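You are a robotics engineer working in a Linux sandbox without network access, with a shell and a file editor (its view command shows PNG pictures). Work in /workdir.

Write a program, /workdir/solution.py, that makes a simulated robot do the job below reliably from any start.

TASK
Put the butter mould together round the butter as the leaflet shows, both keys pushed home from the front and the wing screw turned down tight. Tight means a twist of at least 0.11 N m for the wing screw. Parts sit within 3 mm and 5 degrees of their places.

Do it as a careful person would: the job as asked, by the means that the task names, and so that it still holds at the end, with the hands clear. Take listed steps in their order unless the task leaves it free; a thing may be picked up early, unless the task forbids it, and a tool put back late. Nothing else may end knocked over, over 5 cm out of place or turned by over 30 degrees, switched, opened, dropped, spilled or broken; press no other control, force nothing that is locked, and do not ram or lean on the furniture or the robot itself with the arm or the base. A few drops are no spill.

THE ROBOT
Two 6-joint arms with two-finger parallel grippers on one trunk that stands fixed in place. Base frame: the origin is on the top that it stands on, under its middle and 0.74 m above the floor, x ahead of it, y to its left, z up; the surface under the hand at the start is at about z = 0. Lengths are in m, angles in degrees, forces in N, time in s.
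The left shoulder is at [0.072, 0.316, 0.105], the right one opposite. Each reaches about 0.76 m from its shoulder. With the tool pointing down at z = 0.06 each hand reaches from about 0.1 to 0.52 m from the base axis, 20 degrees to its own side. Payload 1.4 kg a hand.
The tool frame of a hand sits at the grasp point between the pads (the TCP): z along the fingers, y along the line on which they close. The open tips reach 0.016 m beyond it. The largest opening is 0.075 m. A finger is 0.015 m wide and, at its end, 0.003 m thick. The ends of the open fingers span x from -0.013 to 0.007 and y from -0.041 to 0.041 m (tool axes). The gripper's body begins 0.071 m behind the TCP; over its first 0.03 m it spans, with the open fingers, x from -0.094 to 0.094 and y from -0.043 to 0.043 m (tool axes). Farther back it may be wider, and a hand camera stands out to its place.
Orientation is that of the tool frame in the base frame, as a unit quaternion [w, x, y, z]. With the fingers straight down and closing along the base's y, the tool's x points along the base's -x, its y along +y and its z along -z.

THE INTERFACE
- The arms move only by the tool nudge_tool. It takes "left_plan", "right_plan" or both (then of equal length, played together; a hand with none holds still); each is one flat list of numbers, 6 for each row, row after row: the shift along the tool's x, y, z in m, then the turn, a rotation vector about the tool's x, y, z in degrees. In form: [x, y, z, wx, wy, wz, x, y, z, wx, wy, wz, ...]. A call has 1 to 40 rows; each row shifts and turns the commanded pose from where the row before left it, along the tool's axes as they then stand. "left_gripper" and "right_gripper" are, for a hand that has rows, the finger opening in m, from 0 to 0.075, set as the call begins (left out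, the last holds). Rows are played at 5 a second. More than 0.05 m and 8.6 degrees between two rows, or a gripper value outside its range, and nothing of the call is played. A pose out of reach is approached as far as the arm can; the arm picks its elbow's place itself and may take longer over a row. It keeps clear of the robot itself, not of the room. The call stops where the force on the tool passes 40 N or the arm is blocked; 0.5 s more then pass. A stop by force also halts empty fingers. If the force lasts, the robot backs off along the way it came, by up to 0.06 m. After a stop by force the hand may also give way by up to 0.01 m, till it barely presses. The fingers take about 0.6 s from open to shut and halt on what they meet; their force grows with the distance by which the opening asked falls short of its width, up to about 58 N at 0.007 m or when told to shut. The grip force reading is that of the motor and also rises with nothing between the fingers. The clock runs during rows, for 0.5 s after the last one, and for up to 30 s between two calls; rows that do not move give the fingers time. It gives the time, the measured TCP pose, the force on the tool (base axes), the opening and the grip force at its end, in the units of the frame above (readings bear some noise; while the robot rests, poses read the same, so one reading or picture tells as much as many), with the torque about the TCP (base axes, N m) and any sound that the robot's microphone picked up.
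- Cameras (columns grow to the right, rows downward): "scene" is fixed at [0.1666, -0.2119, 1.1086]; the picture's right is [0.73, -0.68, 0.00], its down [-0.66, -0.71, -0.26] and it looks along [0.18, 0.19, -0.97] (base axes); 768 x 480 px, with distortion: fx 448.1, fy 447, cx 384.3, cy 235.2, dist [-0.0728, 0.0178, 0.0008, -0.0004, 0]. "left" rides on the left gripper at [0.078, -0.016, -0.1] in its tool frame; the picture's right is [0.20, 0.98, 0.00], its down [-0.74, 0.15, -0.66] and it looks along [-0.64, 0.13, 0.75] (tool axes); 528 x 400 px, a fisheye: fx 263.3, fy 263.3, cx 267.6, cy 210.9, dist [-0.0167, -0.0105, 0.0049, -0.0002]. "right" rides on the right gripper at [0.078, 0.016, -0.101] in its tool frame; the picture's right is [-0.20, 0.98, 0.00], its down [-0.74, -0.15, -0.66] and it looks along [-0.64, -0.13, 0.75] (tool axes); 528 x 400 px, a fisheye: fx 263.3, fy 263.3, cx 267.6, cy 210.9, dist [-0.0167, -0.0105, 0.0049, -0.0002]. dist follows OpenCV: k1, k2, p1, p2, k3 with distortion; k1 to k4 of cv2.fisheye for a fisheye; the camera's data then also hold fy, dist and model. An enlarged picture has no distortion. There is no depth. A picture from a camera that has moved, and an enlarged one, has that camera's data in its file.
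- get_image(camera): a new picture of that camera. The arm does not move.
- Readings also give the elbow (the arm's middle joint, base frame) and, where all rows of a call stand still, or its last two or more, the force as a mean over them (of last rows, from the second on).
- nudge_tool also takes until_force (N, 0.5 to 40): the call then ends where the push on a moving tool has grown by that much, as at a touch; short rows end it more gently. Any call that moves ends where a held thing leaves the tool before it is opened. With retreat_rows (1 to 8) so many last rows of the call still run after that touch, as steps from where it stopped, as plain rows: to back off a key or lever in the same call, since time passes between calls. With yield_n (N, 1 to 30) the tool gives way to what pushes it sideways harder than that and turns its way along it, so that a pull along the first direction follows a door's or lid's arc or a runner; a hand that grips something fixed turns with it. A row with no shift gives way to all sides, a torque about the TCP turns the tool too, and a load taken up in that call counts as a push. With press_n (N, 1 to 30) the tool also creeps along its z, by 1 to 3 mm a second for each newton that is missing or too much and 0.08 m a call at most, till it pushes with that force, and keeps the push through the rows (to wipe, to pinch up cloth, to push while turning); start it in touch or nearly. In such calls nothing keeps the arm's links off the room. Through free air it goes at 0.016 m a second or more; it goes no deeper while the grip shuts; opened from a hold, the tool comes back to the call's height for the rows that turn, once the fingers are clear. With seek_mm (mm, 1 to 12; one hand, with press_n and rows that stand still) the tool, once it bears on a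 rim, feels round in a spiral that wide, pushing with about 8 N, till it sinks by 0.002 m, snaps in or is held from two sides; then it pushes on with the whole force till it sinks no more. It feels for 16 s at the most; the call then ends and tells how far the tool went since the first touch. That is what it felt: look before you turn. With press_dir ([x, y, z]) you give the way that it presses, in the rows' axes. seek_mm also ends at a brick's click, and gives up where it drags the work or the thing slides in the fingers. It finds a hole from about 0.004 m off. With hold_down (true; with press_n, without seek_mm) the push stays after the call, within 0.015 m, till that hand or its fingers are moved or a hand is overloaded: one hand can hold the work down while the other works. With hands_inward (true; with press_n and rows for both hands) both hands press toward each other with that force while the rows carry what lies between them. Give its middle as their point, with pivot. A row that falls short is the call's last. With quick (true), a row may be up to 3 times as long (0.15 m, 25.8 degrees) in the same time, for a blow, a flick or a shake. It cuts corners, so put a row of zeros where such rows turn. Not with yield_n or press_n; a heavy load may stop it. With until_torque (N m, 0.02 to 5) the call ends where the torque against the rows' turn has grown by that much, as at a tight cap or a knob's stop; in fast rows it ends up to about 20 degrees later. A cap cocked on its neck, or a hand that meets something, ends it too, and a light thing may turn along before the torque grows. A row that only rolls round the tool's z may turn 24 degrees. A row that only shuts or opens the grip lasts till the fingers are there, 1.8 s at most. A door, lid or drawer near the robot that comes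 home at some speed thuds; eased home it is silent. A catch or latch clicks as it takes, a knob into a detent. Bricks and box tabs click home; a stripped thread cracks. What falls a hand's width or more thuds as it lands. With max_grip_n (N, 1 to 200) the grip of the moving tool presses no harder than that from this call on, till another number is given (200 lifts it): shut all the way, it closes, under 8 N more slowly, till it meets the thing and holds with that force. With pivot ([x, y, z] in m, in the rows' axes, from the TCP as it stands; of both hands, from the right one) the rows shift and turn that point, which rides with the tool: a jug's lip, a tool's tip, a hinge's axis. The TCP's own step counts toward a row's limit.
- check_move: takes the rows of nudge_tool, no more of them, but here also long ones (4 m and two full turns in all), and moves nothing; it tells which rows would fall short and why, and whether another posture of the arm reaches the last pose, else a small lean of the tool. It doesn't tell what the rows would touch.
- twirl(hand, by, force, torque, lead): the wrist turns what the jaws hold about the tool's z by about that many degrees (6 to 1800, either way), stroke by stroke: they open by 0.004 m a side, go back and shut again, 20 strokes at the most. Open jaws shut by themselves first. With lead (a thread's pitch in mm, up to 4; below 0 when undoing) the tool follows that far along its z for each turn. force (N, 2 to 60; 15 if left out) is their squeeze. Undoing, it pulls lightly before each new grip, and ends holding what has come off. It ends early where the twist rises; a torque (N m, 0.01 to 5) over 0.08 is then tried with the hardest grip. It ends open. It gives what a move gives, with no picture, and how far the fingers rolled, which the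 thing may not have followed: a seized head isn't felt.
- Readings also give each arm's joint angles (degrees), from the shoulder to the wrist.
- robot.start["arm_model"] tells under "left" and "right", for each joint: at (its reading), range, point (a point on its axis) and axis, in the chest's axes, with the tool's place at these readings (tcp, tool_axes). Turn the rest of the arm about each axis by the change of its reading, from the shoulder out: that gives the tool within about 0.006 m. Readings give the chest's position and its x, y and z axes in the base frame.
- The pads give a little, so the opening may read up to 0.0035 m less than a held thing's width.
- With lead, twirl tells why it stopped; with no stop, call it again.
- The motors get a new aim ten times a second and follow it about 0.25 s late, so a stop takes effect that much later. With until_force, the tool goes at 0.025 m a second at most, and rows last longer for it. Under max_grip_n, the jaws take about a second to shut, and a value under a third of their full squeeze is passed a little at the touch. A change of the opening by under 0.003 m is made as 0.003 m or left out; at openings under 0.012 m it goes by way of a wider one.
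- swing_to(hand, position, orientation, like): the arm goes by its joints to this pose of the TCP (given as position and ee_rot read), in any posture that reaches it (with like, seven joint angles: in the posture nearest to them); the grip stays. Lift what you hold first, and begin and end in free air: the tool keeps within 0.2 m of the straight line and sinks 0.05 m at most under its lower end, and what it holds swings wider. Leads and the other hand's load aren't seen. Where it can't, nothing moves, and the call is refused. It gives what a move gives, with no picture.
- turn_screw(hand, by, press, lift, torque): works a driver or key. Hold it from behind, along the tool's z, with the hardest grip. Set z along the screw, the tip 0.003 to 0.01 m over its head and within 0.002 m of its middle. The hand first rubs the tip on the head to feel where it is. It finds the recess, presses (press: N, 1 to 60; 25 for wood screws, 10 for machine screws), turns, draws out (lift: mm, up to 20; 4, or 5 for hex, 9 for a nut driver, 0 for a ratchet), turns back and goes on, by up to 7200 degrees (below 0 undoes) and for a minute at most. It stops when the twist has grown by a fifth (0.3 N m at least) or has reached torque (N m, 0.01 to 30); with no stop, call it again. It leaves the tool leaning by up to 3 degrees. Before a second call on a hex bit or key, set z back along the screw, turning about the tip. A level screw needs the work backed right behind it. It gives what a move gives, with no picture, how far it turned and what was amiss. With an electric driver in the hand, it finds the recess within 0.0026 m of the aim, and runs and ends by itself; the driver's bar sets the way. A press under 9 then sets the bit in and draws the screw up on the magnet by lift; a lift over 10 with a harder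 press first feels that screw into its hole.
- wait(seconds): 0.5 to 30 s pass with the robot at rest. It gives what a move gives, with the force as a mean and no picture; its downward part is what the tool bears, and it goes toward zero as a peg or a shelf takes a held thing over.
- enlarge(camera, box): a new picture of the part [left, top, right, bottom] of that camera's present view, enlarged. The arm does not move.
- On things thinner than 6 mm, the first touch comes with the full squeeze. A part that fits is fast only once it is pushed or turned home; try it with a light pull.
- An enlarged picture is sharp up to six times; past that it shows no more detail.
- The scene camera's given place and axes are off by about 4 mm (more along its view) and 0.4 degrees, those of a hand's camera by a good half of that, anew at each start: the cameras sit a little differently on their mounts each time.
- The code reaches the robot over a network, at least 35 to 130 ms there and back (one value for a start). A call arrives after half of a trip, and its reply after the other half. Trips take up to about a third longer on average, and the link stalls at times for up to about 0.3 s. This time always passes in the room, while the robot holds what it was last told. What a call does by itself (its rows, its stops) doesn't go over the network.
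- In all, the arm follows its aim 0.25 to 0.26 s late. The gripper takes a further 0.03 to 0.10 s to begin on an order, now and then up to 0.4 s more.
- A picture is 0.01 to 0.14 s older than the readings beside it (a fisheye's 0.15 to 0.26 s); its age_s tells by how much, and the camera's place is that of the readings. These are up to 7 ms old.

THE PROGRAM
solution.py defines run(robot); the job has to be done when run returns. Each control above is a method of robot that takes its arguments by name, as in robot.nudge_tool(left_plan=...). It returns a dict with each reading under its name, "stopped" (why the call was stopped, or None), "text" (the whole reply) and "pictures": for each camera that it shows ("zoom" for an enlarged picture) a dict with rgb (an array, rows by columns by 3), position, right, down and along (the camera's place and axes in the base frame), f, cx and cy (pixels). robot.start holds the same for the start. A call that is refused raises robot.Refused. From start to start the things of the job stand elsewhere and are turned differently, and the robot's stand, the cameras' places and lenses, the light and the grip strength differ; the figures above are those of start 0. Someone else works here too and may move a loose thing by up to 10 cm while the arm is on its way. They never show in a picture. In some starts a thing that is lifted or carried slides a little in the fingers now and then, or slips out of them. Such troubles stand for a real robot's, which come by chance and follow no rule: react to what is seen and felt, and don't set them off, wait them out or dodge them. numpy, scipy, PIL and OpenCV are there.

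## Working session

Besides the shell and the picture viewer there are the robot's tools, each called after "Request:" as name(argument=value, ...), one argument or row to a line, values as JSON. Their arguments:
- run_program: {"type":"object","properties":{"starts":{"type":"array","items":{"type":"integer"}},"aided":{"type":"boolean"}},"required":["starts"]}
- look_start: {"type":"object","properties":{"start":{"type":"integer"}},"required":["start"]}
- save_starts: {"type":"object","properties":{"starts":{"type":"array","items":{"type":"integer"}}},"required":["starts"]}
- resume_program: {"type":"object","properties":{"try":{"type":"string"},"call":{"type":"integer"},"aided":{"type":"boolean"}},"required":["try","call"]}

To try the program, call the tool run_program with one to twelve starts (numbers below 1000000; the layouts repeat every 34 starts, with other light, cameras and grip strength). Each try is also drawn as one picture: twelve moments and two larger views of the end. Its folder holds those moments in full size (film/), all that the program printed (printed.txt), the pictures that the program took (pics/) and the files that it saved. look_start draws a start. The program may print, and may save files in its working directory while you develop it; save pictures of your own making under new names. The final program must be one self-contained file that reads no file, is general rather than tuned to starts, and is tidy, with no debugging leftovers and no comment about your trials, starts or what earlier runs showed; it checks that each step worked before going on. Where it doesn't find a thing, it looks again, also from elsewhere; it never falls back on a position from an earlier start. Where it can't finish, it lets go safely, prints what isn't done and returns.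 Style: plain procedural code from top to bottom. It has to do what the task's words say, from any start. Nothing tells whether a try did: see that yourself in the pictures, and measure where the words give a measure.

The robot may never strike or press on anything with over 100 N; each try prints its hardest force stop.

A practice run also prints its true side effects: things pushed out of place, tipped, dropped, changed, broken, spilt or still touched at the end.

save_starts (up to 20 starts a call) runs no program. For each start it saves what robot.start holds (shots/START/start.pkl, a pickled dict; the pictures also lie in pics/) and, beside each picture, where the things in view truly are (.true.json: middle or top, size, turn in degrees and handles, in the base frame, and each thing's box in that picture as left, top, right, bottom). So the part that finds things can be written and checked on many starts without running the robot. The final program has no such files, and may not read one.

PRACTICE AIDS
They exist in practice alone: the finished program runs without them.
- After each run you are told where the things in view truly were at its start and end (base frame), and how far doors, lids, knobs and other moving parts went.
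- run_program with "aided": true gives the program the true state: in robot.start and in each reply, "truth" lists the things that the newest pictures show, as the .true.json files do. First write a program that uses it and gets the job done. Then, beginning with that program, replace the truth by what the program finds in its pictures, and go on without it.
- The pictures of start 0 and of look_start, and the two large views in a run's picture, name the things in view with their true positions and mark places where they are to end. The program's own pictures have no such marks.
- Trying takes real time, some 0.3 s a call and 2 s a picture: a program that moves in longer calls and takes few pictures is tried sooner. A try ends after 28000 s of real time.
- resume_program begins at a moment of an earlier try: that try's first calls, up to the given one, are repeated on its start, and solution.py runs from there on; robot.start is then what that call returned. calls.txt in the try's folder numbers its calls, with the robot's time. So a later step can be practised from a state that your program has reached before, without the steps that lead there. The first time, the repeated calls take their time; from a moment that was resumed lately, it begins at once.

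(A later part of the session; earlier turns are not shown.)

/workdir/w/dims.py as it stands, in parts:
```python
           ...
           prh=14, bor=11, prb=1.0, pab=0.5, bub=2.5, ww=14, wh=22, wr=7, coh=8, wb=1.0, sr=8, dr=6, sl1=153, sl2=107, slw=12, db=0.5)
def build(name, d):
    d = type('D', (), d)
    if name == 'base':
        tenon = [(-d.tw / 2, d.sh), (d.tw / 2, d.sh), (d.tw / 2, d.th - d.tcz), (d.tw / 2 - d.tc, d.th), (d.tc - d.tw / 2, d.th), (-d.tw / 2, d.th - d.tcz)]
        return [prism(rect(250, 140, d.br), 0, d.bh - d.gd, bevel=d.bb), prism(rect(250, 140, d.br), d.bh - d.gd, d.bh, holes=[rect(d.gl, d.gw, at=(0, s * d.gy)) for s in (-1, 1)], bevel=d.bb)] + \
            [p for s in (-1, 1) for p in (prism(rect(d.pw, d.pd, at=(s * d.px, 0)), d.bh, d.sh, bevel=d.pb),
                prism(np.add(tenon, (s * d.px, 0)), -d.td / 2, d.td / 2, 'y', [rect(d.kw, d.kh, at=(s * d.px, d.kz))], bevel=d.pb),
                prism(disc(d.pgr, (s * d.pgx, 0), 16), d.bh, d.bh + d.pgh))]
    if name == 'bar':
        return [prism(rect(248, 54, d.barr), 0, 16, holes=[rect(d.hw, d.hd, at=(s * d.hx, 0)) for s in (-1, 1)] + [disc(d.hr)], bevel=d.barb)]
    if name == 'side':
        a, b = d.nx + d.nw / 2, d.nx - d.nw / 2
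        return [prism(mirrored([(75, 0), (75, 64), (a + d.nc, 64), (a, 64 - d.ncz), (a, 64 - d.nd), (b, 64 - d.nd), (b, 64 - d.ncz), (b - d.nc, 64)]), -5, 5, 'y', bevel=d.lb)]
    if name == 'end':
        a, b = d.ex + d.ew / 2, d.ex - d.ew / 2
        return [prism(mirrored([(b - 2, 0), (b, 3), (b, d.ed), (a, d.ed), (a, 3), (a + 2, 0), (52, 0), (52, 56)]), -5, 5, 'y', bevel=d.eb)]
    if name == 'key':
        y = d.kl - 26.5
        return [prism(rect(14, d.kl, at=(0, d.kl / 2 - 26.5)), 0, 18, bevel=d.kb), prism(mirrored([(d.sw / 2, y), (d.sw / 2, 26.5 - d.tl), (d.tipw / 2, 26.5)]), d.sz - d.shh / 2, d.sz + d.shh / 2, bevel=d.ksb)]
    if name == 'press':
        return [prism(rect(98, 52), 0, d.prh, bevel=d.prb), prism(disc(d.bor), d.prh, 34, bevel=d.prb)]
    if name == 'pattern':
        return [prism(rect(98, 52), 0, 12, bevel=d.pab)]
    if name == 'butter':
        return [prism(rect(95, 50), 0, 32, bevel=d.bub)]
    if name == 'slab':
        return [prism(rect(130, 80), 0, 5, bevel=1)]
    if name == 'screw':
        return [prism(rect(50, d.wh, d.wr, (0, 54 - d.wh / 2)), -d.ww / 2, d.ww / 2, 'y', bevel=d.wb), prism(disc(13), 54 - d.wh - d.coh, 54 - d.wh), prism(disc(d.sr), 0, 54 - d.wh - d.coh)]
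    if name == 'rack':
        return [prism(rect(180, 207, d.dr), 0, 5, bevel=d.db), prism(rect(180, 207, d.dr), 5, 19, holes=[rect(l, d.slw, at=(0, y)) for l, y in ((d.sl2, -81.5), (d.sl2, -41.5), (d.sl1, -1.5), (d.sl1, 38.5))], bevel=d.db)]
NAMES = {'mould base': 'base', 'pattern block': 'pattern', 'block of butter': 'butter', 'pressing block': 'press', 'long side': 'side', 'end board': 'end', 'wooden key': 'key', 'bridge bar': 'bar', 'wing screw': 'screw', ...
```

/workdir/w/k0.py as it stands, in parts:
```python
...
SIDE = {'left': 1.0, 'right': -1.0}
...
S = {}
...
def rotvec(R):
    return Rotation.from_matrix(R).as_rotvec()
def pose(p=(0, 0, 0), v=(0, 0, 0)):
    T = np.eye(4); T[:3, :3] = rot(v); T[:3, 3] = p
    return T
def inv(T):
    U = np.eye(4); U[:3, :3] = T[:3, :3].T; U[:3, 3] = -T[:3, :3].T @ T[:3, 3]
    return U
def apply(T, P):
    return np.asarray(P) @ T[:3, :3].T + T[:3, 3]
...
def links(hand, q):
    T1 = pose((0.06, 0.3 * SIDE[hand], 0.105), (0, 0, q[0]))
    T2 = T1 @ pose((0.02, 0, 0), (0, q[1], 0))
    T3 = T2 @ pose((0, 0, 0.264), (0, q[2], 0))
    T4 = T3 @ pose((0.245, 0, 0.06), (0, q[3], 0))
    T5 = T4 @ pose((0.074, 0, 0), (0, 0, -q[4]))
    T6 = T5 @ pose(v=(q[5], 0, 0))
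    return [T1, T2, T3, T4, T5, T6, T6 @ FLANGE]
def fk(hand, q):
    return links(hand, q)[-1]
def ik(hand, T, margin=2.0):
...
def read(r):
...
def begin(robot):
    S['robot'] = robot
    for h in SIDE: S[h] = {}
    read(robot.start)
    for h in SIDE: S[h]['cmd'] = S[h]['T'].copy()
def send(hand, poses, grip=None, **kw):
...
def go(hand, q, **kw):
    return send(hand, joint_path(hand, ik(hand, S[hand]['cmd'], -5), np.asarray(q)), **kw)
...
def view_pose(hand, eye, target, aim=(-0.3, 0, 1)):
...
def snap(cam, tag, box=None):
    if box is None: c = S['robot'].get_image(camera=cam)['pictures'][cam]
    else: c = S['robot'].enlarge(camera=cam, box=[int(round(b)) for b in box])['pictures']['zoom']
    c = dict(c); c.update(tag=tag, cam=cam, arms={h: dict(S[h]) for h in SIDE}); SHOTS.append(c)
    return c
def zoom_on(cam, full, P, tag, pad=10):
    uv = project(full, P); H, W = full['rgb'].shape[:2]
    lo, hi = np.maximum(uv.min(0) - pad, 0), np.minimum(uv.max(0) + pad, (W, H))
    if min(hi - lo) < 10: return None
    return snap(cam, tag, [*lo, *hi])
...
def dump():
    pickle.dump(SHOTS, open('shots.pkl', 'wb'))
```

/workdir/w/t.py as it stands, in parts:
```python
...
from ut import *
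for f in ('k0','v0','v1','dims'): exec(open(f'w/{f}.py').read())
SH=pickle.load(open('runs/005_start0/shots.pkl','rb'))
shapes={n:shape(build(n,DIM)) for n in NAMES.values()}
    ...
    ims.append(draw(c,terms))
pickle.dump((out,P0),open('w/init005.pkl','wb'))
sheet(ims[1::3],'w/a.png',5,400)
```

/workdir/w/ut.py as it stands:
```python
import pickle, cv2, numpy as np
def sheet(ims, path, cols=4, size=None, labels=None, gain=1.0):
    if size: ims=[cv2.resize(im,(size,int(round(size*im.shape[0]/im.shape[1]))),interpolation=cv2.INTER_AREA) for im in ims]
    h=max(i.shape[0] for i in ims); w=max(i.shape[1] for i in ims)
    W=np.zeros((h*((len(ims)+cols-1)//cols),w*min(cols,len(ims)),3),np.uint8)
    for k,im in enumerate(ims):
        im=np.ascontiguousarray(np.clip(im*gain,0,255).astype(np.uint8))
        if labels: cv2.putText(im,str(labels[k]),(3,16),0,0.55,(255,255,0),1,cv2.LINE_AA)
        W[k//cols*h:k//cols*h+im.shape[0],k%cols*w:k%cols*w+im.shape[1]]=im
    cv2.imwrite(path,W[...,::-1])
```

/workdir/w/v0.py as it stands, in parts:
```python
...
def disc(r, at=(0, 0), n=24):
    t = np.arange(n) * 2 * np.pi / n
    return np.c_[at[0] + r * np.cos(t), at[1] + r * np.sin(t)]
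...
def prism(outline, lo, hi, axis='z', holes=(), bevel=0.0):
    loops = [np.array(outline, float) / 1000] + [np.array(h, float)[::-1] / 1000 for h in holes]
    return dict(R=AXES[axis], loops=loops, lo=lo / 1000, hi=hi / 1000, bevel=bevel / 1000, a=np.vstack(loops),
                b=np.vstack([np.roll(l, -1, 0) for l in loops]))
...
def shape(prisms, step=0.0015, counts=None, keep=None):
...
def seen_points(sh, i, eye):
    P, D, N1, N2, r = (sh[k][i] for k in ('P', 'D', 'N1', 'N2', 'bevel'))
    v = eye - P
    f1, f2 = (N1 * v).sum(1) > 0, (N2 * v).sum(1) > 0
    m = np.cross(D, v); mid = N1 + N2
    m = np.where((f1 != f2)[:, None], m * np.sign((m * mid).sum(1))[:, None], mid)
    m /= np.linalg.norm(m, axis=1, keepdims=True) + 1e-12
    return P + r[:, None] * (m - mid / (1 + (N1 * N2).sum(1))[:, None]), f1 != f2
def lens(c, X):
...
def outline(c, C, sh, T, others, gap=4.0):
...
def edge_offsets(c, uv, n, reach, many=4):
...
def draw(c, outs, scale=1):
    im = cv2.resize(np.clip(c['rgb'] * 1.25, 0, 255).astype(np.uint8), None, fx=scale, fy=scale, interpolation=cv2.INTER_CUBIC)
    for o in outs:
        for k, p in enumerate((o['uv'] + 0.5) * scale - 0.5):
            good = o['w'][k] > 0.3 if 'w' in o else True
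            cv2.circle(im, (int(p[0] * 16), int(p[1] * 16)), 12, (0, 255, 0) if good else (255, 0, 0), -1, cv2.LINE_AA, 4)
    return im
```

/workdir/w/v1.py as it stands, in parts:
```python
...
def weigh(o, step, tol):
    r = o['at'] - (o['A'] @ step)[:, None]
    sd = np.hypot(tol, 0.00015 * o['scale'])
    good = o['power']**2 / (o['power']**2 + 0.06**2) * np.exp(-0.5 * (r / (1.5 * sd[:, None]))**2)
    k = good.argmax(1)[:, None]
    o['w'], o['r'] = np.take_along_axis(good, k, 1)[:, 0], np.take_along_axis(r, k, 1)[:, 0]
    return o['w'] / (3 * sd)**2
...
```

View /workdir/w/a.png

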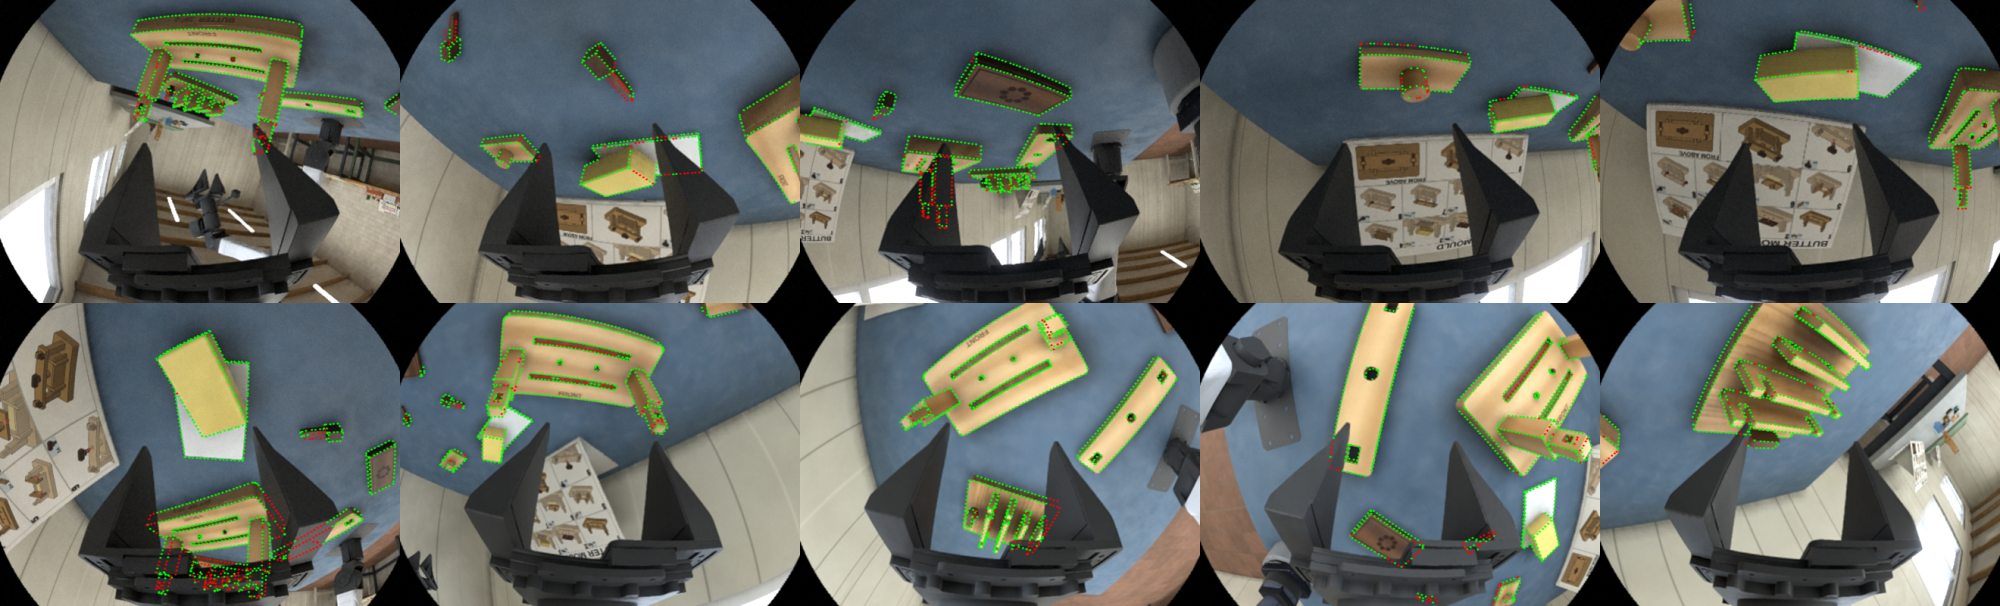

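```bash
cd /workdir; cat > w/bundle.py <<'EOF'
import sys,json; sys.path.insert(0,'w')
from ut import *
for f in ('k0','v0','v1','dims'): exec(open(f'w/{f}.py').read())
np.set_printoptions(precision=2,suppress=True,linewidth=200)
SH=pickle.load(open('runs/005_start0/shots.pkl','rb'))
groups,P0=pickle.load(open('w/init005.pkl','rb'))
cams=[C for g,C in groups]
d=dict(DIM); keys=list(d); names=list(P0); off=np.zeros(4)
kind=lambda n:n.rstrip('2')
nc,nb,nd=6*len(cams),6*len(names),len(keys)
init={n:P0[n].copy() for n in names}
for tol in (6,4,3,2,1.5,1,0.7,0.5,0.5):
    shapes={n:shape(build(n,d)) for n in NAMES.values()}
    alt={}
    for n,sh in shapes.items():
        ref=build(n,d); alt[n]={}
        for j,k in enumerate(keys):
            pr=build(n,{**d,k:d[k]+0.01})
            if any(not(np.array_equal(a['a'],b['a']) and a['lo']==b['lo'] and a['hi']==b['hi'] and a['bevel']==b['bevel']) for a,b in zip(ref,pr)):
                alt[n][j]=shape(pr,counts=sh['counts'],keep=sh['keep'])
    T=[]
    for gi,(g,_) in enumerate(groups):
        for i in g:
            c=SH[i]; C=cams[gi]; fish=c.get('model') is not None
            cc=dict(c); cc['cx']+=off[0 if fish else 2]; cc['cy']+=off[1 if fish else 3]
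            for bi,n in enumerate(names):
                sh=shapes[kind(n)]
                o=outline(cc,C,sh,P0[n],[(shapes[kind(m)],P0[m]) for m in names if m!=n],5)
                if len(o['i'])<15: continue
                M=inv(C)@P0[n]; X=apply(M,o['P']); o['scale']=c['f']/np.linalg.norm(X,axis=1)
                if np.median(o['scale'])<900: continue
                G=np.einsum('ni,nij->nj',o['n'],np.stack([lens(cc,X+1e-6*e)-o['uv'] for e in np.eye(3)],-1)/1e-6)
                Gb=G@M[:3,:3]; eye=apply(inv(P0[n]),C[:3,3])
                cols=[-G,-np.cross(X,G),Gb,np.cross(o['P'],Gb),o['n']]+[((seen_points(a,o['i'],eye)[0]-o['P'])*Gb).sum(1)[:,None]/0.01 for a in alt[kind(n)].values()]
                o['A']=np.hstack(cols); o['ix']=np.r_[6*gi+np.arange(6),nc+6*bi+np.arange(6),nc+nb+nd+np.arange(2)+(0 if fish else 2),nc+nb+np.array(list(alt[kind(n)]),int)]
                t=max(0.5,tol*np.median(o['scale'])/3000); o['tol']=t
                o['at'],o['power']=edge_offsets(cc,o['uv'],o['n'],int(3*t+3)); o['img']=i
                T.append(o)
    N=nc+nb+nd+4; step=np.zeros(N)
    sig=np.r_[np.tile([.01]*3+[.02]*3,len(cams)),np.concatenate([[.001,.001,1e-5]+([.02,.02,.01] if kind(n) in('side','end','screw','key') else [1e-4,1e-4,.01]) for n in names]),[2.]*nd,[.5]*4]
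    cur=np.zeros(N)
    for bi,n in enumerate(names):
        E=inv(init[n])@P0[n]; cur[nc+6*bi:nc+6*bi+6]=np.r_[E[:3,3],rotvec(E[:3,:3])]
    for it in range(5):
        H=np.diag(1/sig**2); gr=-(cur+step)/sig**2
        for o in T:
            A=o['A'].T*weigh(o,step[o['ix']],o['tol'])
            H[np.ix_(o['ix'],o['ix'])]+=A@o['A']; gr[o['ix']]+=A@o['r']
        step+=np.linalg.solve(H,gr)
    cams=[C@pose(step[6*i:6*i+3],step[6*i+3:6*i+6]) for i,C in enumerate(cams)]
    for bi,n in enumerate(names): s=step[nc+6*bi:]; P0[n]=P0[n]@pose(s[:3],s[3:6])
    for j,k in enumerate(keys): d[k]=max(0.02,d[k]+step[nc+nb+j])
    off+=step[-4:]
    print(tol,np.concatenate([o['w'] for o in T]).mean(),off)
sd=np.sqrt(np.diag(np.linalg.inv(H)))[nc+nb:]
print(', '.join(f'{k}={d[k]:.2f}'+('?' if sd[j]>.3 else '') for j,k in enumerate(keys)))
for n in names: print(n,P0[n][:3,3]*1e3,Rotation.from_matrix(P0[n][:3,:3]).as_euler('ZYX',degrees=True), (inv(P0['rack'])@P0[n])[:3,3]*1e3 if kind(n) in('side','end','screw') else '')
pickle.dump((d,cams,P0,[{k:o[k] for k in('uv','w','img')} for o in T]),open('w/bundle.pkl','wb'))
ix=[18,22,19,26,40,84,91,93,103,32,46,12]
sheet([draw(SH[i],[o for o in T if o['img']==i])[:528,:528] for i in ix],'w/a.png',4,None,ix)
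EOF
time python3 w/bundle.py
```

```text
6 0.9136678854559183 [-0.44 -0.35 -0.16 -0.12]
4 0.9035947113419648 [-0.53 -0.43 -0.28 -0.25]
3 0.88771952680613 [-0.55 -0.48 -0.31 -0.33]
2 0.8576137545678131 [-0.57 -0.49 -0.32 -0.32]
1.5 0.8296954336099444 [-0.58 -0.48 -0.33 -0.29]
1 0.794474627368896 [-0.58 -0.48 -0.33 -0.3 ]
0.7 0.769454553141197 [-0.59 -0.48 -0.33 -0.31]
0.5 0.7509595734364732 [-0.6  -0.49 -0.33 -0.32]
0.5 0.7519664235457284 [-0.6  -0.49 -0.34 -0.32]
bh=30.69, br=8.31, gl=151.35, gw=11.17, gy=32.07, gd=8.66, px=100.07, pw=23.80, pd=31.73, sh=114.95, tw=19.95, td=13.93, th=155.29, tc=2.16, tcz=3.26, kw=8.45, kh=5.85, kz=139.45, pgx=30.05, pgr=3.91, pgh=0.32, bb=0.02, pb=0.72, hw=21.18, hd=15.12, hx=99.91, hr=8.57, barr=6.53?, barb=0.46, nx=55.03, nw=11.65, nd=28.53, nc=2.67, ncz=0.79, lb=0.50, ex=32.03, ew=11.23, ed=28.74, eb=0.60, kl=19.95, sw=6.83, shh=8.56?, sz=4.54, tl=7.66?, tipw=3.65?, kb=2.44, ksb=0.76?, prh=10.00, bor=12.89, prb=0.83, pab=1.05, bub=3.64, ww=14.11, wh=23.79, wr=7.36, coh=8.36, wb=1.76, sr=7.37?, dr=6.17, sl1=153.32, sl2=107.15, slw=12.71, db=0.32
base [442.44 229.46   0.01] [38.13 -0.    0.01] 
pattern [178.75  32.42   0.  ] [129.96   0.    -0.  ] 
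butter [462.82 -49.71   5.  ] [117.82  -0.     0.  ] 
press [ 407.11 -219.14    0.  ] [86.09 -0.   -0.  ] 
side [388.47 563.36   5.  ] [-96.3    0.04   0.03] [-0.09 -1.34  5.  ]
end [308.87 572.18   5.  ] [-96.31  -0.05  -0.11] [ -0.12 -81.43   5.  ]
key [324.31  -8.34  -0.  ] [-73.05  -0.74   0.08] 
side2 [428.39 558.85   5.  ] [-96.33  -0.07   0.23] [-0.   38.83  5.  ]
end2 [348.67 567.77   5.  ] [-96.33   0.04  -0.02] [ -0.11 -41.39   5.  ]
key2 [ 219.55 -132.68   -0.  ] [37.75 -0.85  0.2 ] 
bar [204.82 261.83  -0.  ] [66.37  0.    0.  ] 
screw [470.   554.14   5.  ] [-96.46  -0.22   0.18] [ 0.1  80.71  5.  ]
rack [389.79 563.12  -0.  ] [-96.31   0.    -0.  ] 
slab [457.92  -5.15  -0.  ] [-85.26  -0.     0.  ] 
real	0m59.022s
user	1m0.129s
sys	0m0.391s
```

View /workdir/w/a.png

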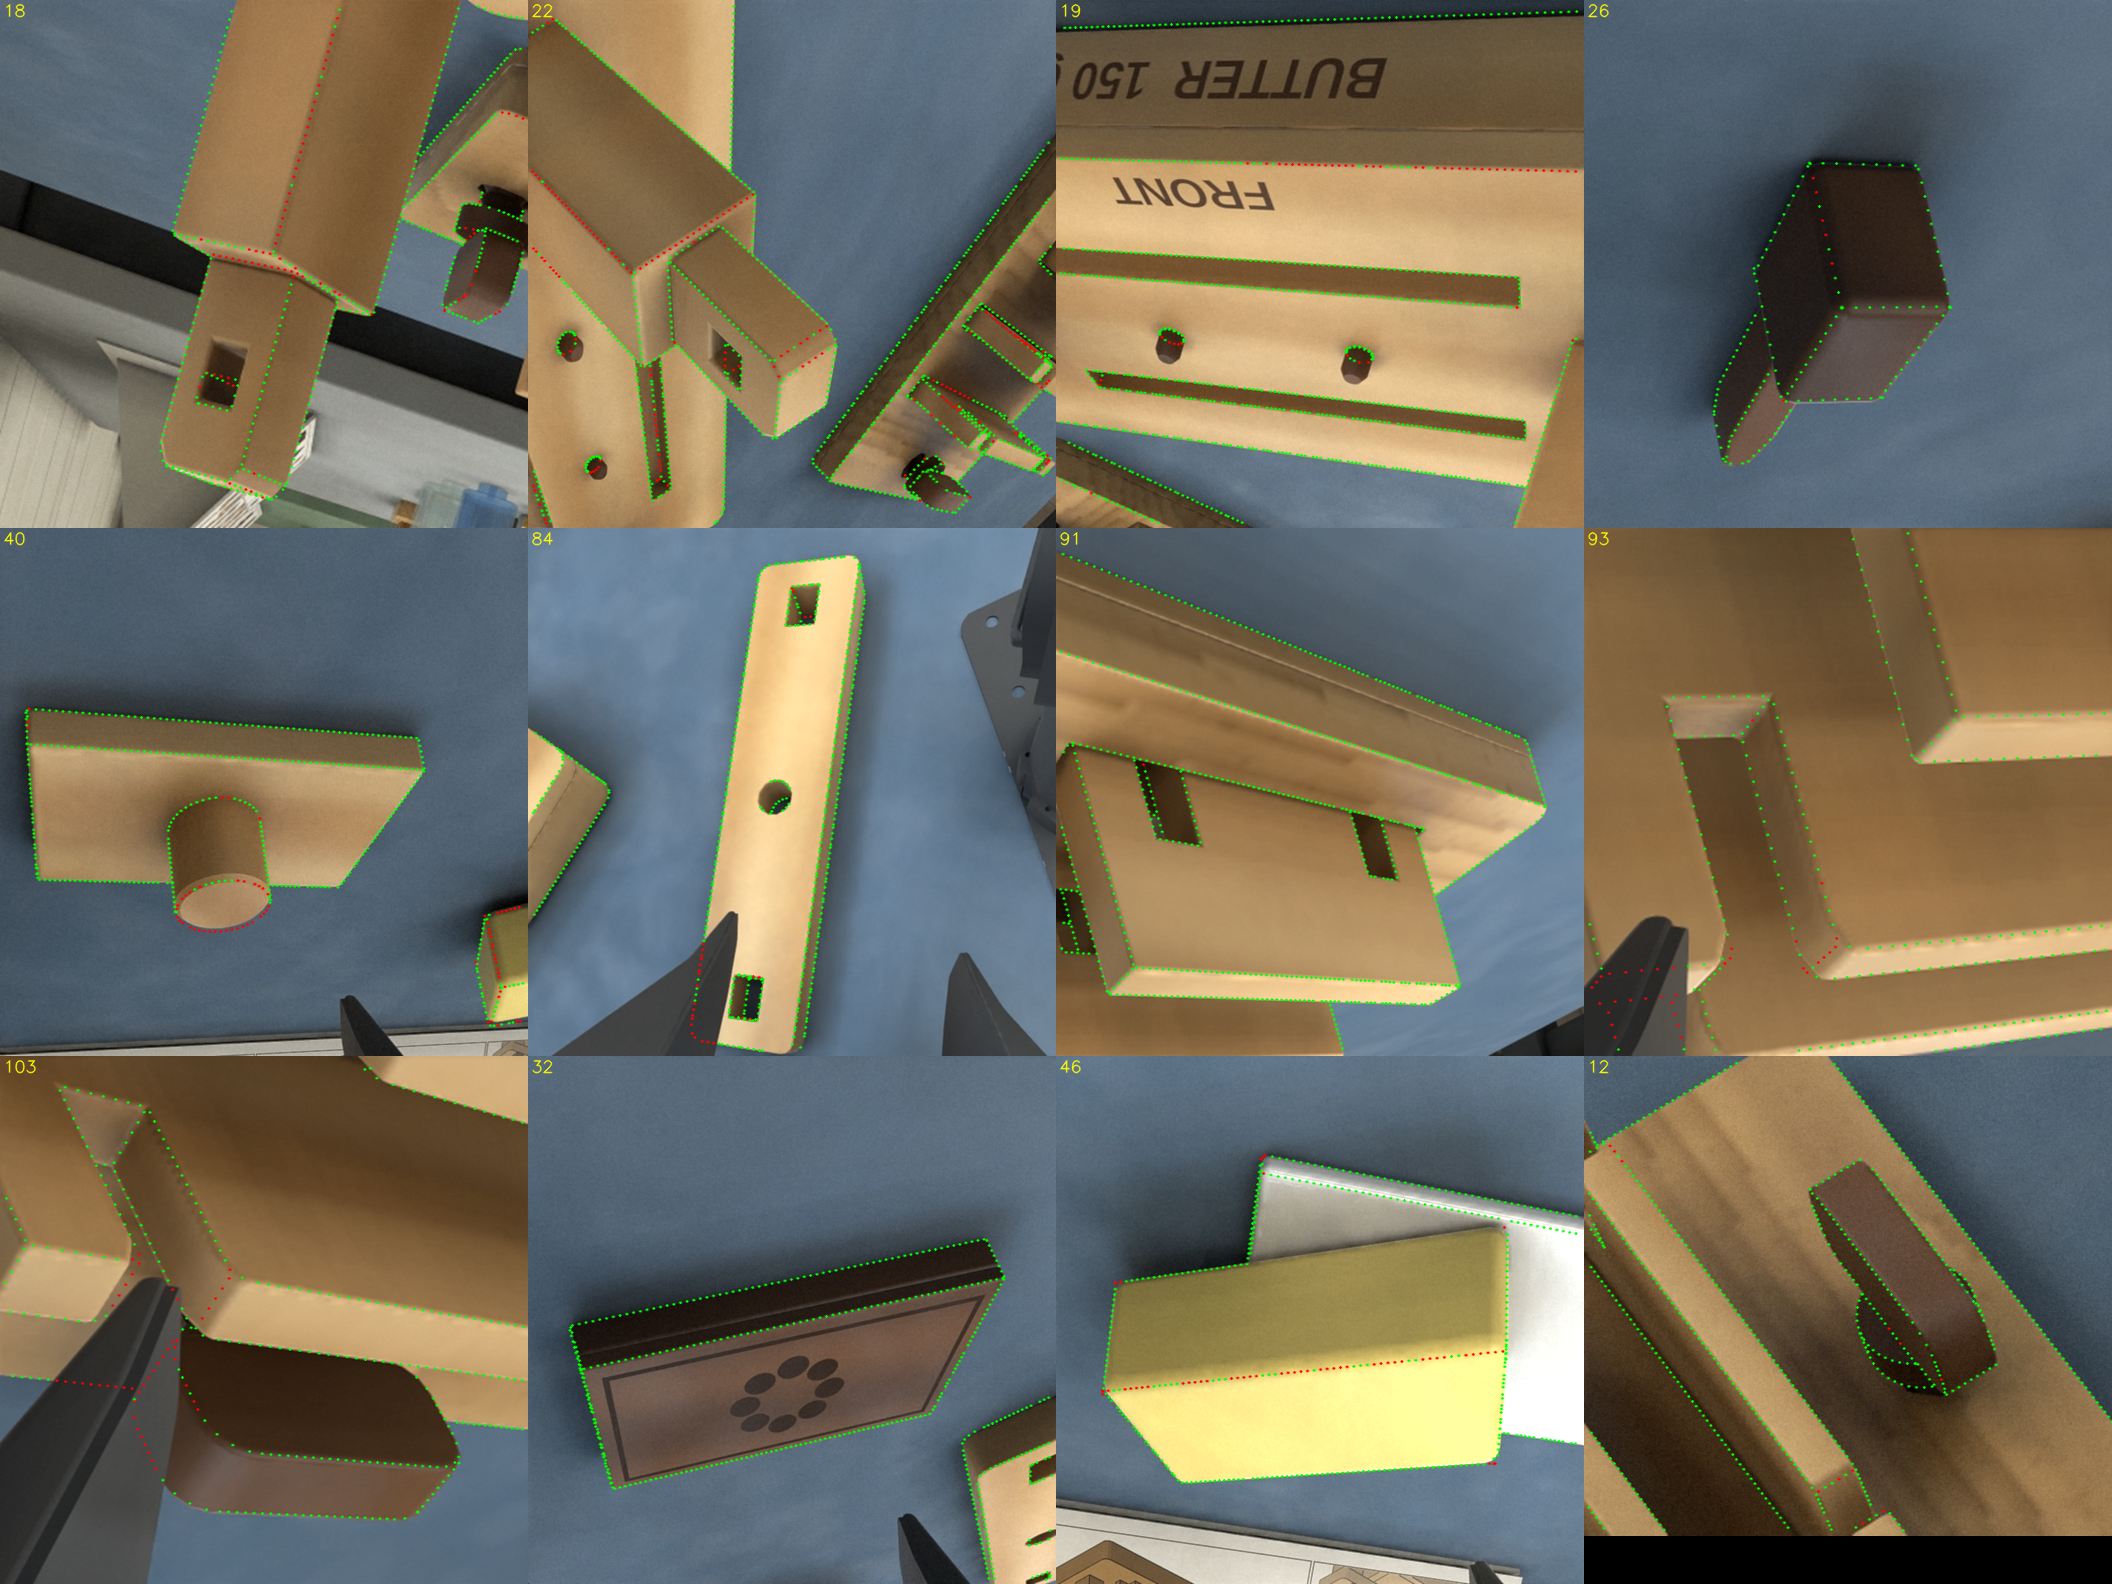

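```bash
cd /workdir; python3 - <<'EOF'
s=open('w/dims.py').read()
s=s.replace("def build(name, d):","""DIM.update(bh=32, br=8.3, gl=151.35, gw=11.17, gy=32.07, gd=8, pw=24, pd=32, sh=116.2, tw=20, td=14, th=156.5, tc=2.2, tcz=3.3, kw=8.45, kh=11, kz=138, pgr=4, pgh=5, pgr2=2.2, pgh2=8, bb=0.1, bb0=2, pb=0.9, hw=21.2, hd=15.1, hr=8.57, barr=6.5, nx=55.03, nw=11.4, nd=28.6, nc=2.3, ncz=3.3, lb=0.6, ex=32.03, ew=11.23, ed=28.74, eb=0.6, sw=7, shh=9, sz=4.5, tl=9, kb=1.5, prh=10, bor=13, bub=3.5, ww=14, wh=24, wr=7.5, coh=8, wb=1.5, sr=7.5, db=0.2, db0=1.5, slw=12.7, bor2=12, dh=19)
def build(name, d):""")
s=s.replace("0, d.bh - d.gd, bevel=d.bb)","0, d.bh - d.gd, bevel=d.bb0)").replace("0, 5, bevel=d.db)","0, 5, bevel=d.db0)").replace("d.dr), 5, 19,","d.dr), 5, d.dh,")
s=s.replace("d.bh, d.bh + d.pgh))]","d.bh, d.bh + d.pgh), prism(disc(d.pgr2, (s * d.pgx, 0), 16), d.bh + d.pgh, d.bh + d.pgh2))]")
s=s.replace("prism(disc(d.bor), d.prh, 34, bevel=d.prb)]","prism(disc(d.bor), d.prh, 33), prism(disc(d.bor2), 33, 34)]")
open('w/dims.py','w').write(s)
s=open('w/bundle.py').read()
s=s.replace("off=np.zeros(4)","off=np.full(4,-0.5)").replace("(6,4,3,2,1.5,1,0.7,0.5,0.5)","(2,1.5,1,0.7,0.5,0.5)").replace("[2.]*nd,[.5]*4","[1e-3 if k=='th' else 1. for k in keys],[.001]*4")
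s=s.replace("cams=[C for g,C in groups]","_,cams,P0,_=pickle.load(open('w/bundle.pkl','rb'))").replace("open('w/bundle.pkl','wb')","open('w/bundle2.pkl','wb')")
s=s.replace("ix=[18,22,19,26,40,84,91,93,103,32,46,12]","ix=[18,22,28,93]")
open('w/bundle.py','w').write(s)
EOF
python3 w/bundle.py | head -9
cat > w/e2.py <<'EOF'
def dither(h, amp=1.0, n=16, w=(0.7, 0.8, 0.8, 1, 1, 1)):
    q = ik(h, S[h]['cmd'], -5)
    return send(h, [fk(h, q + np.radians(amp * (1 - i / n)) * (-1)**i * np.array(w)) for i in range(n + 1)])
def run(robot):
    begin(robot)
    np.set_printoptions(precision=2, suppress=True, linewidth=200)
    def high(q1): return np.array([q1, 0, -0.2, 1.0, 0, 0])
    for h in SIDE:
        q = S[h]['q'].copy(); q[1:4] = high(0)[1:4]
        go(h, q)
    go('left', high(-0.8)); go('right', high(0.5))
    # left hand is the subject, right camera watches
    P = np.array([0.30, 0.05, 0.16])
    for gap in (0.075, 0.012):
        for roll in (-110, -70, -30, 0, 30, 70, 110):
            ql = np.radians([-47, 10, -5, 80, 0, roll]); go('left', ql, grip=gap)
            W = links('left', ql)[5]; tg = apply(W, (0.09, 0, -0.02))
            if roll == -110:
                qr = view_pose('right', tg + np.array([-0.05, -0.30, 0.0]), tg); print(tg, qr); go('right', qr)
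            read(robot.wait(seconds=0.5))
            f = snap('right', 'full grip'); box = tg + 0.1 * np.array([(i, j, k) for i in (-1, 1) for j in (-0.3, 0.3) for k in (-1, 1)])
            zoom_on('right', f, box, 'grip'); f = snap('scene', 'full grip'); zoom_on('scene', f, box, 'grip')
        f = snap('left', 'self'); snap('left', 'self', [150, 120, 400, 300])
    go('right', high(0.3))
    rng = np.random.default_rng(1)
    for amp, n in ((1.0, 16), (1.5, 12), (1.0, 8), (0.7, 12), (2.0, 30)):
        for k in range(5):
            q = np.radians([40, 22, -10, 70, 0, 0]) + rng.uniform(-0.12, 0.12, 6)
            go('right', q); a = np.degrees(ik('right', S['right']['T'], -5) - q); pa = (S['right']['T'] - S['right']['cmd'])[:3, 3] * 1e3
            dither('right', amp, n)
            print(amp, n, a, pa, '->', np.degrees(ik('right', S['right']['T'], -5) - q), (S['right']['T'] - S['right']['cmd'])[:3, 3] * 1e3, S['right']['F'])
    dump()
EOF
cat w/k0.py w/e2.py > solution.py
```

```text
2 0.8578536233078387 [-0.5 -0.5 -0.5 -0.5]
1.5 0.8380356035212008 [-0.5 -0.5 -0.5 -0.5]
1 0.8049025546689781 [-0.5 -0.5 -0.5 -0.5]
0.7 0.7819607368246166 [-0.5 -0.5 -0.5 -0.5]
0.5 0.7641875735293748 [-0.5 -0.5 -0.5 -0.5]
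0.5 0.7645587751630849 [-0.5 -0.5 -0.5 -0.5]
bh=31.76, br=8.32, gl=151.26, gw=11.16, gy=32.03, gd=8.68, px=99.99, pw=23.83, pd=31.57, sh=115.84, tw=19.96, td=13.82, th=156.50, tc=2.20, tcz=3.45, kw=8.41, kh=11.45, kz=137.66, pgx=30.02, pgr=3.86, pgh=5.63, bb=0.02, pb=0.70, hw=21.25, hd=15.17, hx=100.03, hr=8.61, barr=6.47?, barb=0.14, nx=55.06, nw=11.56, nd=28.52, nc=1.49, ncz=3.17, lb=0.48, ex=32.04, ew=11.27, ed=28.75, eb=0.58, kl=19.98, sw=6.84, shh=8.62?, sz=4.59, tl=7.86?, tipw=3.71?, kb=2.38, ksb=0.78?, prh=10.14, bor=12.90, prb=0.97, pab=1.07, bub=3.62, ww=14.08, wh=23.63, wr=7.21, coh=8.35, wb=1.64, sr=7.65?, dr=6.13, sl1=153.36, sl2=107.22, slw=12.65, db=0.02, pgr2=2.45, pgh2=7.24, bb0=3.30, db0=0.45, bor2=12.93, dh=18.89
base [442.17 228.96   0.01] [38.12 -0.    0.01] 
pattern [178.75  32.27   0.  ] [129.98   0.    -0.  ] 
```

View /workdir/w/a.png

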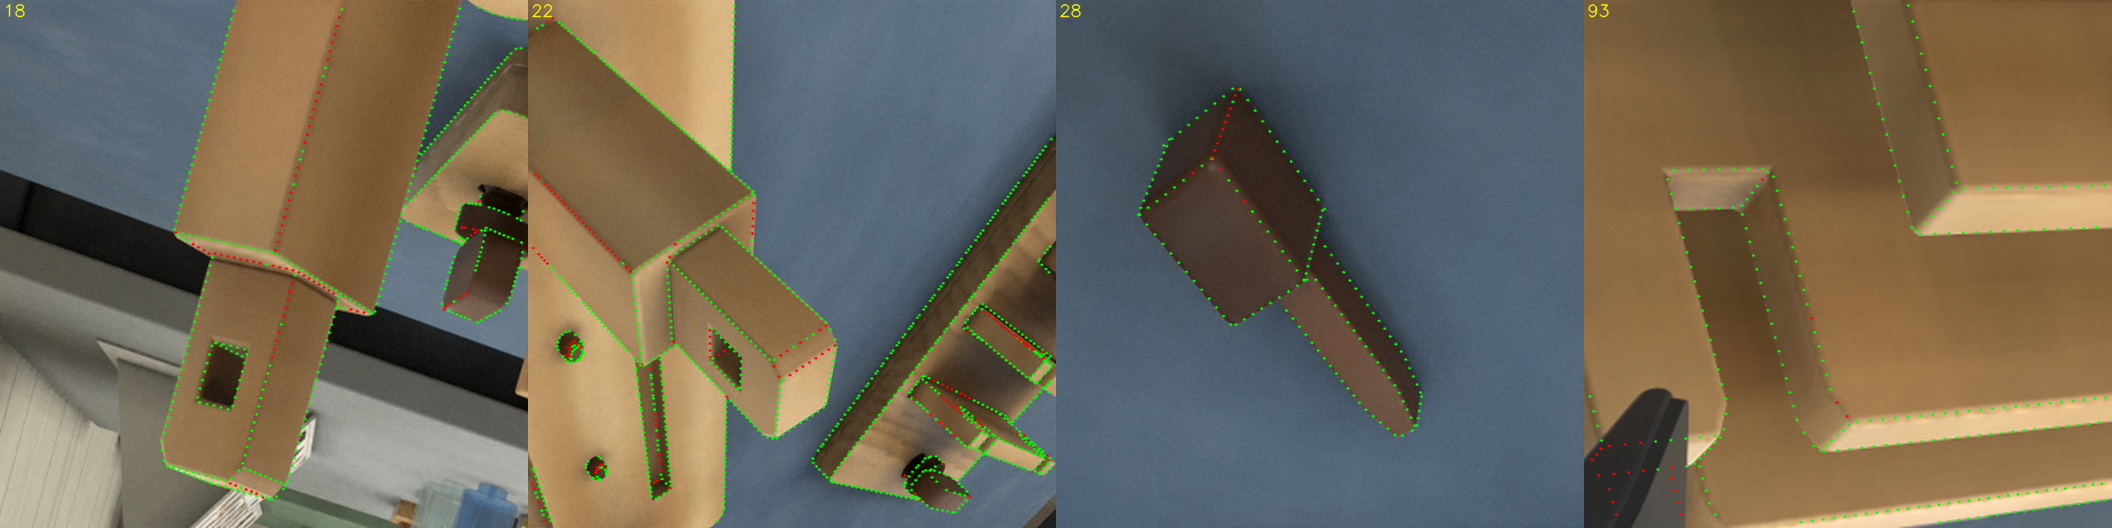

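Request:
run_program(
  starts=[0],
)

```text
start 0: the program crashed; ended at 122 s after 137 calls; force stops 0; side effects: none; picture: runs/006_start0/film.png
truly, at the start (base frame, m): mould base middle [0.442, 0.229, 0.078], turned 38.0 degrees; pattern block middle [0.179, 0.032, 0.006], turned 130.0 degrees; block of butter middle [0.463, -0.05, 0.021], turned 118.0 degrees; pressing block middle [0.407, -0.219, 0.017], turned 86.0 degrees; long side middle [0.389, 0.564, 0.037], turned -96.0 degrees; end board middle [0.309, 0.572, 0.033], turned -96.0 degrees; wooden key middle [0.324, -0.008, 0.009], turned -73.0 degrees; long side middle [0.428, 0.559, 0.037], turned -96.0 degrees; end board middle [0.349, 0.568, 0.033], turned -96.0 degrees; wooden key middle [0.219, -0.133, 0.009], turned 38.0 degrees; bridge bar middle [0.205, 0.262, 0.008], turned 66.0 degrees; wing screw middle [0.47, 0.554, 0.032], turned -96.0 degrees; drying block middle [0.39, 0.563, 0.01], turned -96.0 degrees; butter slab middle [0.458, -0.005, 0.003], turned -85.0 degrees; leaflet middle [0.706, -0.109, 0.133], turned -90.0 degrees
truly, at the end (base frame, m): mould base middle [0.442, 0.229, 0.078], turned 38.0 degrees; pattern block middle [0.179, 0.032, 0.006], turned 130.0 degrees; block of butter middle [0.463, -0.05, 0.021], turned 118.0 degrees; pressing block middle [0.407, -0.219, 0.017], turned 86.0 degrees; long side middle [0.389, 0.564, 0.037], turned -96.0 degrees; end board middle [0.309, 0.572, 0.033], turned -96.0 degrees; wooden key middle [0.324, -0.008, 0.009], turned -73.0 degrees; long side middle [0.428, 0.559, 0.037], turned -96.0 degrees; end board middle [0.349, 0.568, 0.033], turned -96.0 degrees; wooden key middle [0.219,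 -0.133, 0.009], turned 38.0 degrees; bridge bar middle [0.205, 0.262, 0.008], turned 66.0 degrees; wing screw middle [0.47, 0.554, 0.032], turned -96.0 degrees; butter slab middle [0.458, -0.005, 0.003], turned -85.0 degrees; leaflet middle [0.706, -0.109, 0.133], turned -90.0 degrees
9.91  0.37  1.98] [0. 0. 0.] [ 1.3  2.  -0.8]
0.7 12 [ 0.22 -1.04  0.56 -0.77 -0.05  0.18] [-0.24  1.83  3.54] -> [ 0.22 -0.83  0.07 -0.85  0.3   0.05] [2.36 2.33 4.34] [-1.9 -1.  -0.8]
STOP None [('right hand out of reach, approached as far as the arm can', 'row 2 (row 2: the arm would meet the other arm; short by 0.017 m and 3.0 degrees)')]
STOP None [('right hand out of reach, approached as far as the arm can', 'row 1 (row 1: the arm would meet the other arm; short by 0.008 m and 2.0 degrees)')]
0.7 12 [-5.96 -0.87 -3.77  2.54  1.5   2.47] [0. 0. 0.] -> [-5.95 -0.87 -3.74  2.51  1.49  2.38] [0. 0. 0.] [1.9 1.7 1.5]
STOP None [('right hand out of reach, approached as far as the arm can', 'row 1 (row 1: the arm would meet the other arm; short by 0.03 m and 5.0 degrees)')]
STOP None [('right hand out of reach, approached as far as the arm can', 'row 1 (row 1: the arm would meet the other arm; short by 0.007 m and 2.0 degrees)')]
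0.7 12 [-7.71  4.46  3.89  6.2   5.42 -5.41] [0. 0. 0.] -> [-7.71  4.46  3.92  6.18  5.42 -5.41] [0. 0. 0.] [1.7 1.1 1.4]
STOP None [('right hand out of reach, approached as far as the arm can', 'row 1 (row 1: the arm would meet the other arm; short by 0.026 m and 5.0 degrees)')]
STOP None [('right hand out of reach, approached as far as the arm can', 'row 1 (row 1: the arm would meet the other arm; short by 0.007 m and 2.0 degrees)')]
0.7 12 [-3.6   6.05  2.25  1.4  -0.17 -1.17] [0. 0. 0.] -> [-3.6   6.05  2.25  1.4  -0.17 -1.17] [0. 0. 0.] [ 0.3 -0.4  0.4]
STOP None [('right hand out of reach, approached as far as the arm can', 'row 1 (row 1: the arm would meet the other arm; short by 0.019 m and 3.0 degrees)')]
Traceback (most recent call last):
  File "solution.py", line 165, in run
    dither('right', amp, n)
    ~~~~~~^^^^^^^^^^^^^^^^^
  File "solution.py", line 138, in dither
    return send(h, [fk(h, q + np.radians(amp * (1 - i / n)) * (-1)**i * np.array(w)) for i in range(n + 1)])
  File "solution.py", line 77, in send
    r = S['robot'].nudge_tool(**args, **kw)
Refused: row 2 steps farther than a row can; nothing moved
```

```bash
cd /workdir
sed -i "s/    go('right', high(0.3))/    dump(); go('right', high(0.3)); go('left', high(0.8))/; s/(2.0, 30)/(1.5, 30)/; s/print(amp, n, a, pa, '->'/print(amp, n, a, '->'/" w/e2.py; cat w/k0.py w/e2.py > solution.py
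```

```text
(no output)
```

Request:
run_program(
  starts=[0],
)

```text
start 0: the program ran to its end; ended at 199 s after 146 calls; force stops 0; side effects: none; picture: runs/007_start0/film.png
truly, at the start (base frame, m): mould base middle [0.442, 0.229, 0.078], turned 38.0 degrees; pattern block middle [0.179, 0.032, 0.006], turned 130.0 degrees; block of butter middle [0.463, -0.05, 0.021], turned 118.0 degrees; pressing block middle [0.407, -0.219, 0.017], turned 86.0 degrees; long side middle [0.389, 0.564, 0.037], turned -96.0 degrees; end board middle [0.309, 0.572, 0.033], turned -96.0 degrees; wooden key middle [0.324, -0.008, 0.009], turned -73.0 degrees; long side middle [0.428, 0.559, 0.037], turned -96.0 degrees; end board middle [0.349, 0.568, 0.033], turned -96.0 degrees; wooden key middle [0.219, -0.133, 0.009], turned 38.0 degrees; bridge bar middle [0.205, 0.262, 0.008], turned 66.0 degrees; wing screw middle [0.47, 0.554, 0.032], turned -96.0 degrees; drying block middle [0.39, 0.563, 0.01], turned -96.0 degrees; butter slab middle [0.458, -0.005, 0.003], turned -85.0 degrees; leaflet middle [0.706, -0.109, 0.133], turned -90.0 degrees
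truly, at the end (base frame, m): mould base middle [0.442, 0.229, 0.078], turned 38.0 degrees; pattern block middle [0.179, 0.032, 0.006], turned 130.0 degrees; block of butter middle [0.463, -0.05, 0.021], turned 118.0 degrees; pressing block middle [0.407, -0.219, 0.017], turned 86.0 degrees; long side middle [0.389, 0.564, 0.037], turned -96.0 degrees; end board middle [0.309, 0.572, 0.033], turned -96.0 degrees; wooden key middle [0.324, -0.008, 0.009], turned -73.0 degrees; long side middle [0.428, 0.559, 0.037], turned -96.0 degrees; end board middle [0.349, 0.568, 0.033], turned -96.0 degrees; wooden key middle [0.219, -0.133, 0.009], turned 38.0 degrees; bridge bar middle [0.205, 0.262, 0.008], turned 66.0 degrees; wing screw middle [0.47, 0.554, 0.032], turned -96.0 degrees; butter slab middle [0.458, -0.005, 0.003], turned -85.0 degrees; drying block middle [0.39, 0.563, 0.01], turned -96.0 degrees; leaflet middle [0.706, -0.109, 0.133], turned -90.0 degrees
[-0.1  -0.1   0.22 -0.29  0.22 -0.03] [ 1.18 -0.69 -0.45] [ 0.1 -0.8  0. ]
1.5 12 [ 0.1   0.79 -0.03 -0.87 -0.45 -0.  ] -> [-0.28  0.27  0.12 -0.06 -0.06 -0.41] [ 1.09 -1.44 -1.97] [-0.2  0.4  0.8]
1.5 12 [ 0.39  0.12 -0.49  0.82 -0.09  0.3 ] -> [-0.21  0.48 -0.54  0.16 -0.13 -0.33] [ 2.04 -0.19 -0.63] [-2.2 -0.6 -0.9]
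1.5 12 [-0.49  0.7  -0.42 -0.41  0.32  0.01] -> [-0.17  0.54 -0.48  0.09  0.08 -0.27] [ 2.24  0.04 -1.03] [1.8 1.7 0.5]
1.5 12 [-0.07 -0.26  0.   -0.06  0.43 -0.51] -> [-0.2   0.61 -0.61  0.4   0.05 -0.32] [ 1.64 -0.79 -0.9 ] [0.7 1.1 0.4]
1.5 12 [-0.35  0.85 -0.52 -0.59 -0.49  0.16] -> [-0.15  0.48 -0.5   0.05  0.13 -0.26] [ 2.4  -0.03 -0.5 ] [1.6 1.1 1. ]
1.0 8 [-0.49  0.94  0.29  0.6   0.17  0.02] -> [-0.19  0.55  0.06  0.    0.07 -0.09] [ 0.92 -1.08 -3.29] [-2.3 -2.3 -1.8]
1.0 8 [-0.38 -1.19  0.3  -0.54  0.37 -0.82] -> [-0.33  0.11  0.26 -0.07  0.16 -0.27] [ 0.78 -2.48 -1.55] [-0.3  0.1 -0.2]
1.0 8 [-0.37  0.88  0.32  0.58 -0.27 -0.47] -> [-0.15  0.81 -0.39  0.33  0.02 -0.24] [ 1.11 -0.69 -3.39] [1.  0.5 0. ]
1.0 8 [ 0.02 -0.06 -0.54 -0.2  -0.45 -0.01] -> [-0.08 -0.02 -0.07  0.1   0.09 -0.11] [ 0.53 -0.68  0.49] [-2.6 -3.  -1.6]
1.0 8 [-0.26  0.8  -1.06  0.44  0.46 -0.58] -> [-0.27  0.55 -0.34  0.28  0.01 -0.24] [ 1.65 -1.1  -1.76] [0.3 0.2 0.6]
0.7 12 [-0.04  0.04 -0.38  1.01  0.1  -0.66] -> [-0.17  0.12 -0.35  0.22 -0.01 -0.44] [ 1.35 -0.78  0.81] [1.3 1.7 1.7]
0.7 12 [ 0.24 -0.45 -0.02 -0.2  -0.13 -0.36] -> [-0.18 -0.14  0.11 -0.12  0.04 -0.41] [ 0.86 -1.27  0.34] [-1.4 -1.2 -1.7]
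0.7 12 [-0.63 -0.18 -0.83  0.37  0.15 -0.15] -> [-0.4   0.04 -0.2   0.06 -0.05 -0.53] [ 2.37 -1.48  0.57] [ 0.  -0.3  0. ]
0.7 12 [-0.48  1.06  0.23  0.39  0.41 -0.61] -> [-0.27  0.52 -0.07  0.2  -0.09 -0.48] [ 1.38 -1.44 -3.21] [-1.1 -2.8 -2. ]
0.7 12 [-0.11  0.76 -0.64 -0.19 -0.54  0.11] -> [-0.29  0.19  0.24 -0.05 -0.05 -0.24] [ 0.89 -1.77 -2.27] [2.1 1.7 0.9]
1.5 30 [-0.15 -0.68 -0.15 -0.05  0.3  -0.1 ] -> [-0.42  0.41 -0.26  0.06 -0.1  -0.36] [ 2.28 -1.48 -1.4 ] [2.7 2.4 1. ]
1.5 30 [ 0.16  0.53  0.61  0.17  0.61 -0.66] -> [-0.33  0.59 -0.27  0.17 -0.16 -0.57] [ 1.85 -1.34 -2.49] [0.2 0.3 0. ]
1.5 30 [-0.57 -0.28 -0.93 -0.21 -0.22 -0.92] -> [-0.23  0.14  0.01 -0.13  0.1  -0.45] [ 1.7  -1.08 -0.89] [ 1.2  0.5 -0.7]
1.5 30 [ 0.09  0.68  0.94  0.09  0.34 -0.09] -> [-0.18  0.29 -0.56  0.24  0.13 -0.38] [ 2.21 -0.52  0.65] [1.7 0.7 1.5]
1.5 30 [-0.23 -0.9  -0.36 -0.44 -0.28 -0.65] -> [-0.28  0.67 -0.6   0.16  0.09 -0.66] [ 3.01 -0.73 -1.5 ] [-0.9 -0.5 -0.9]
```

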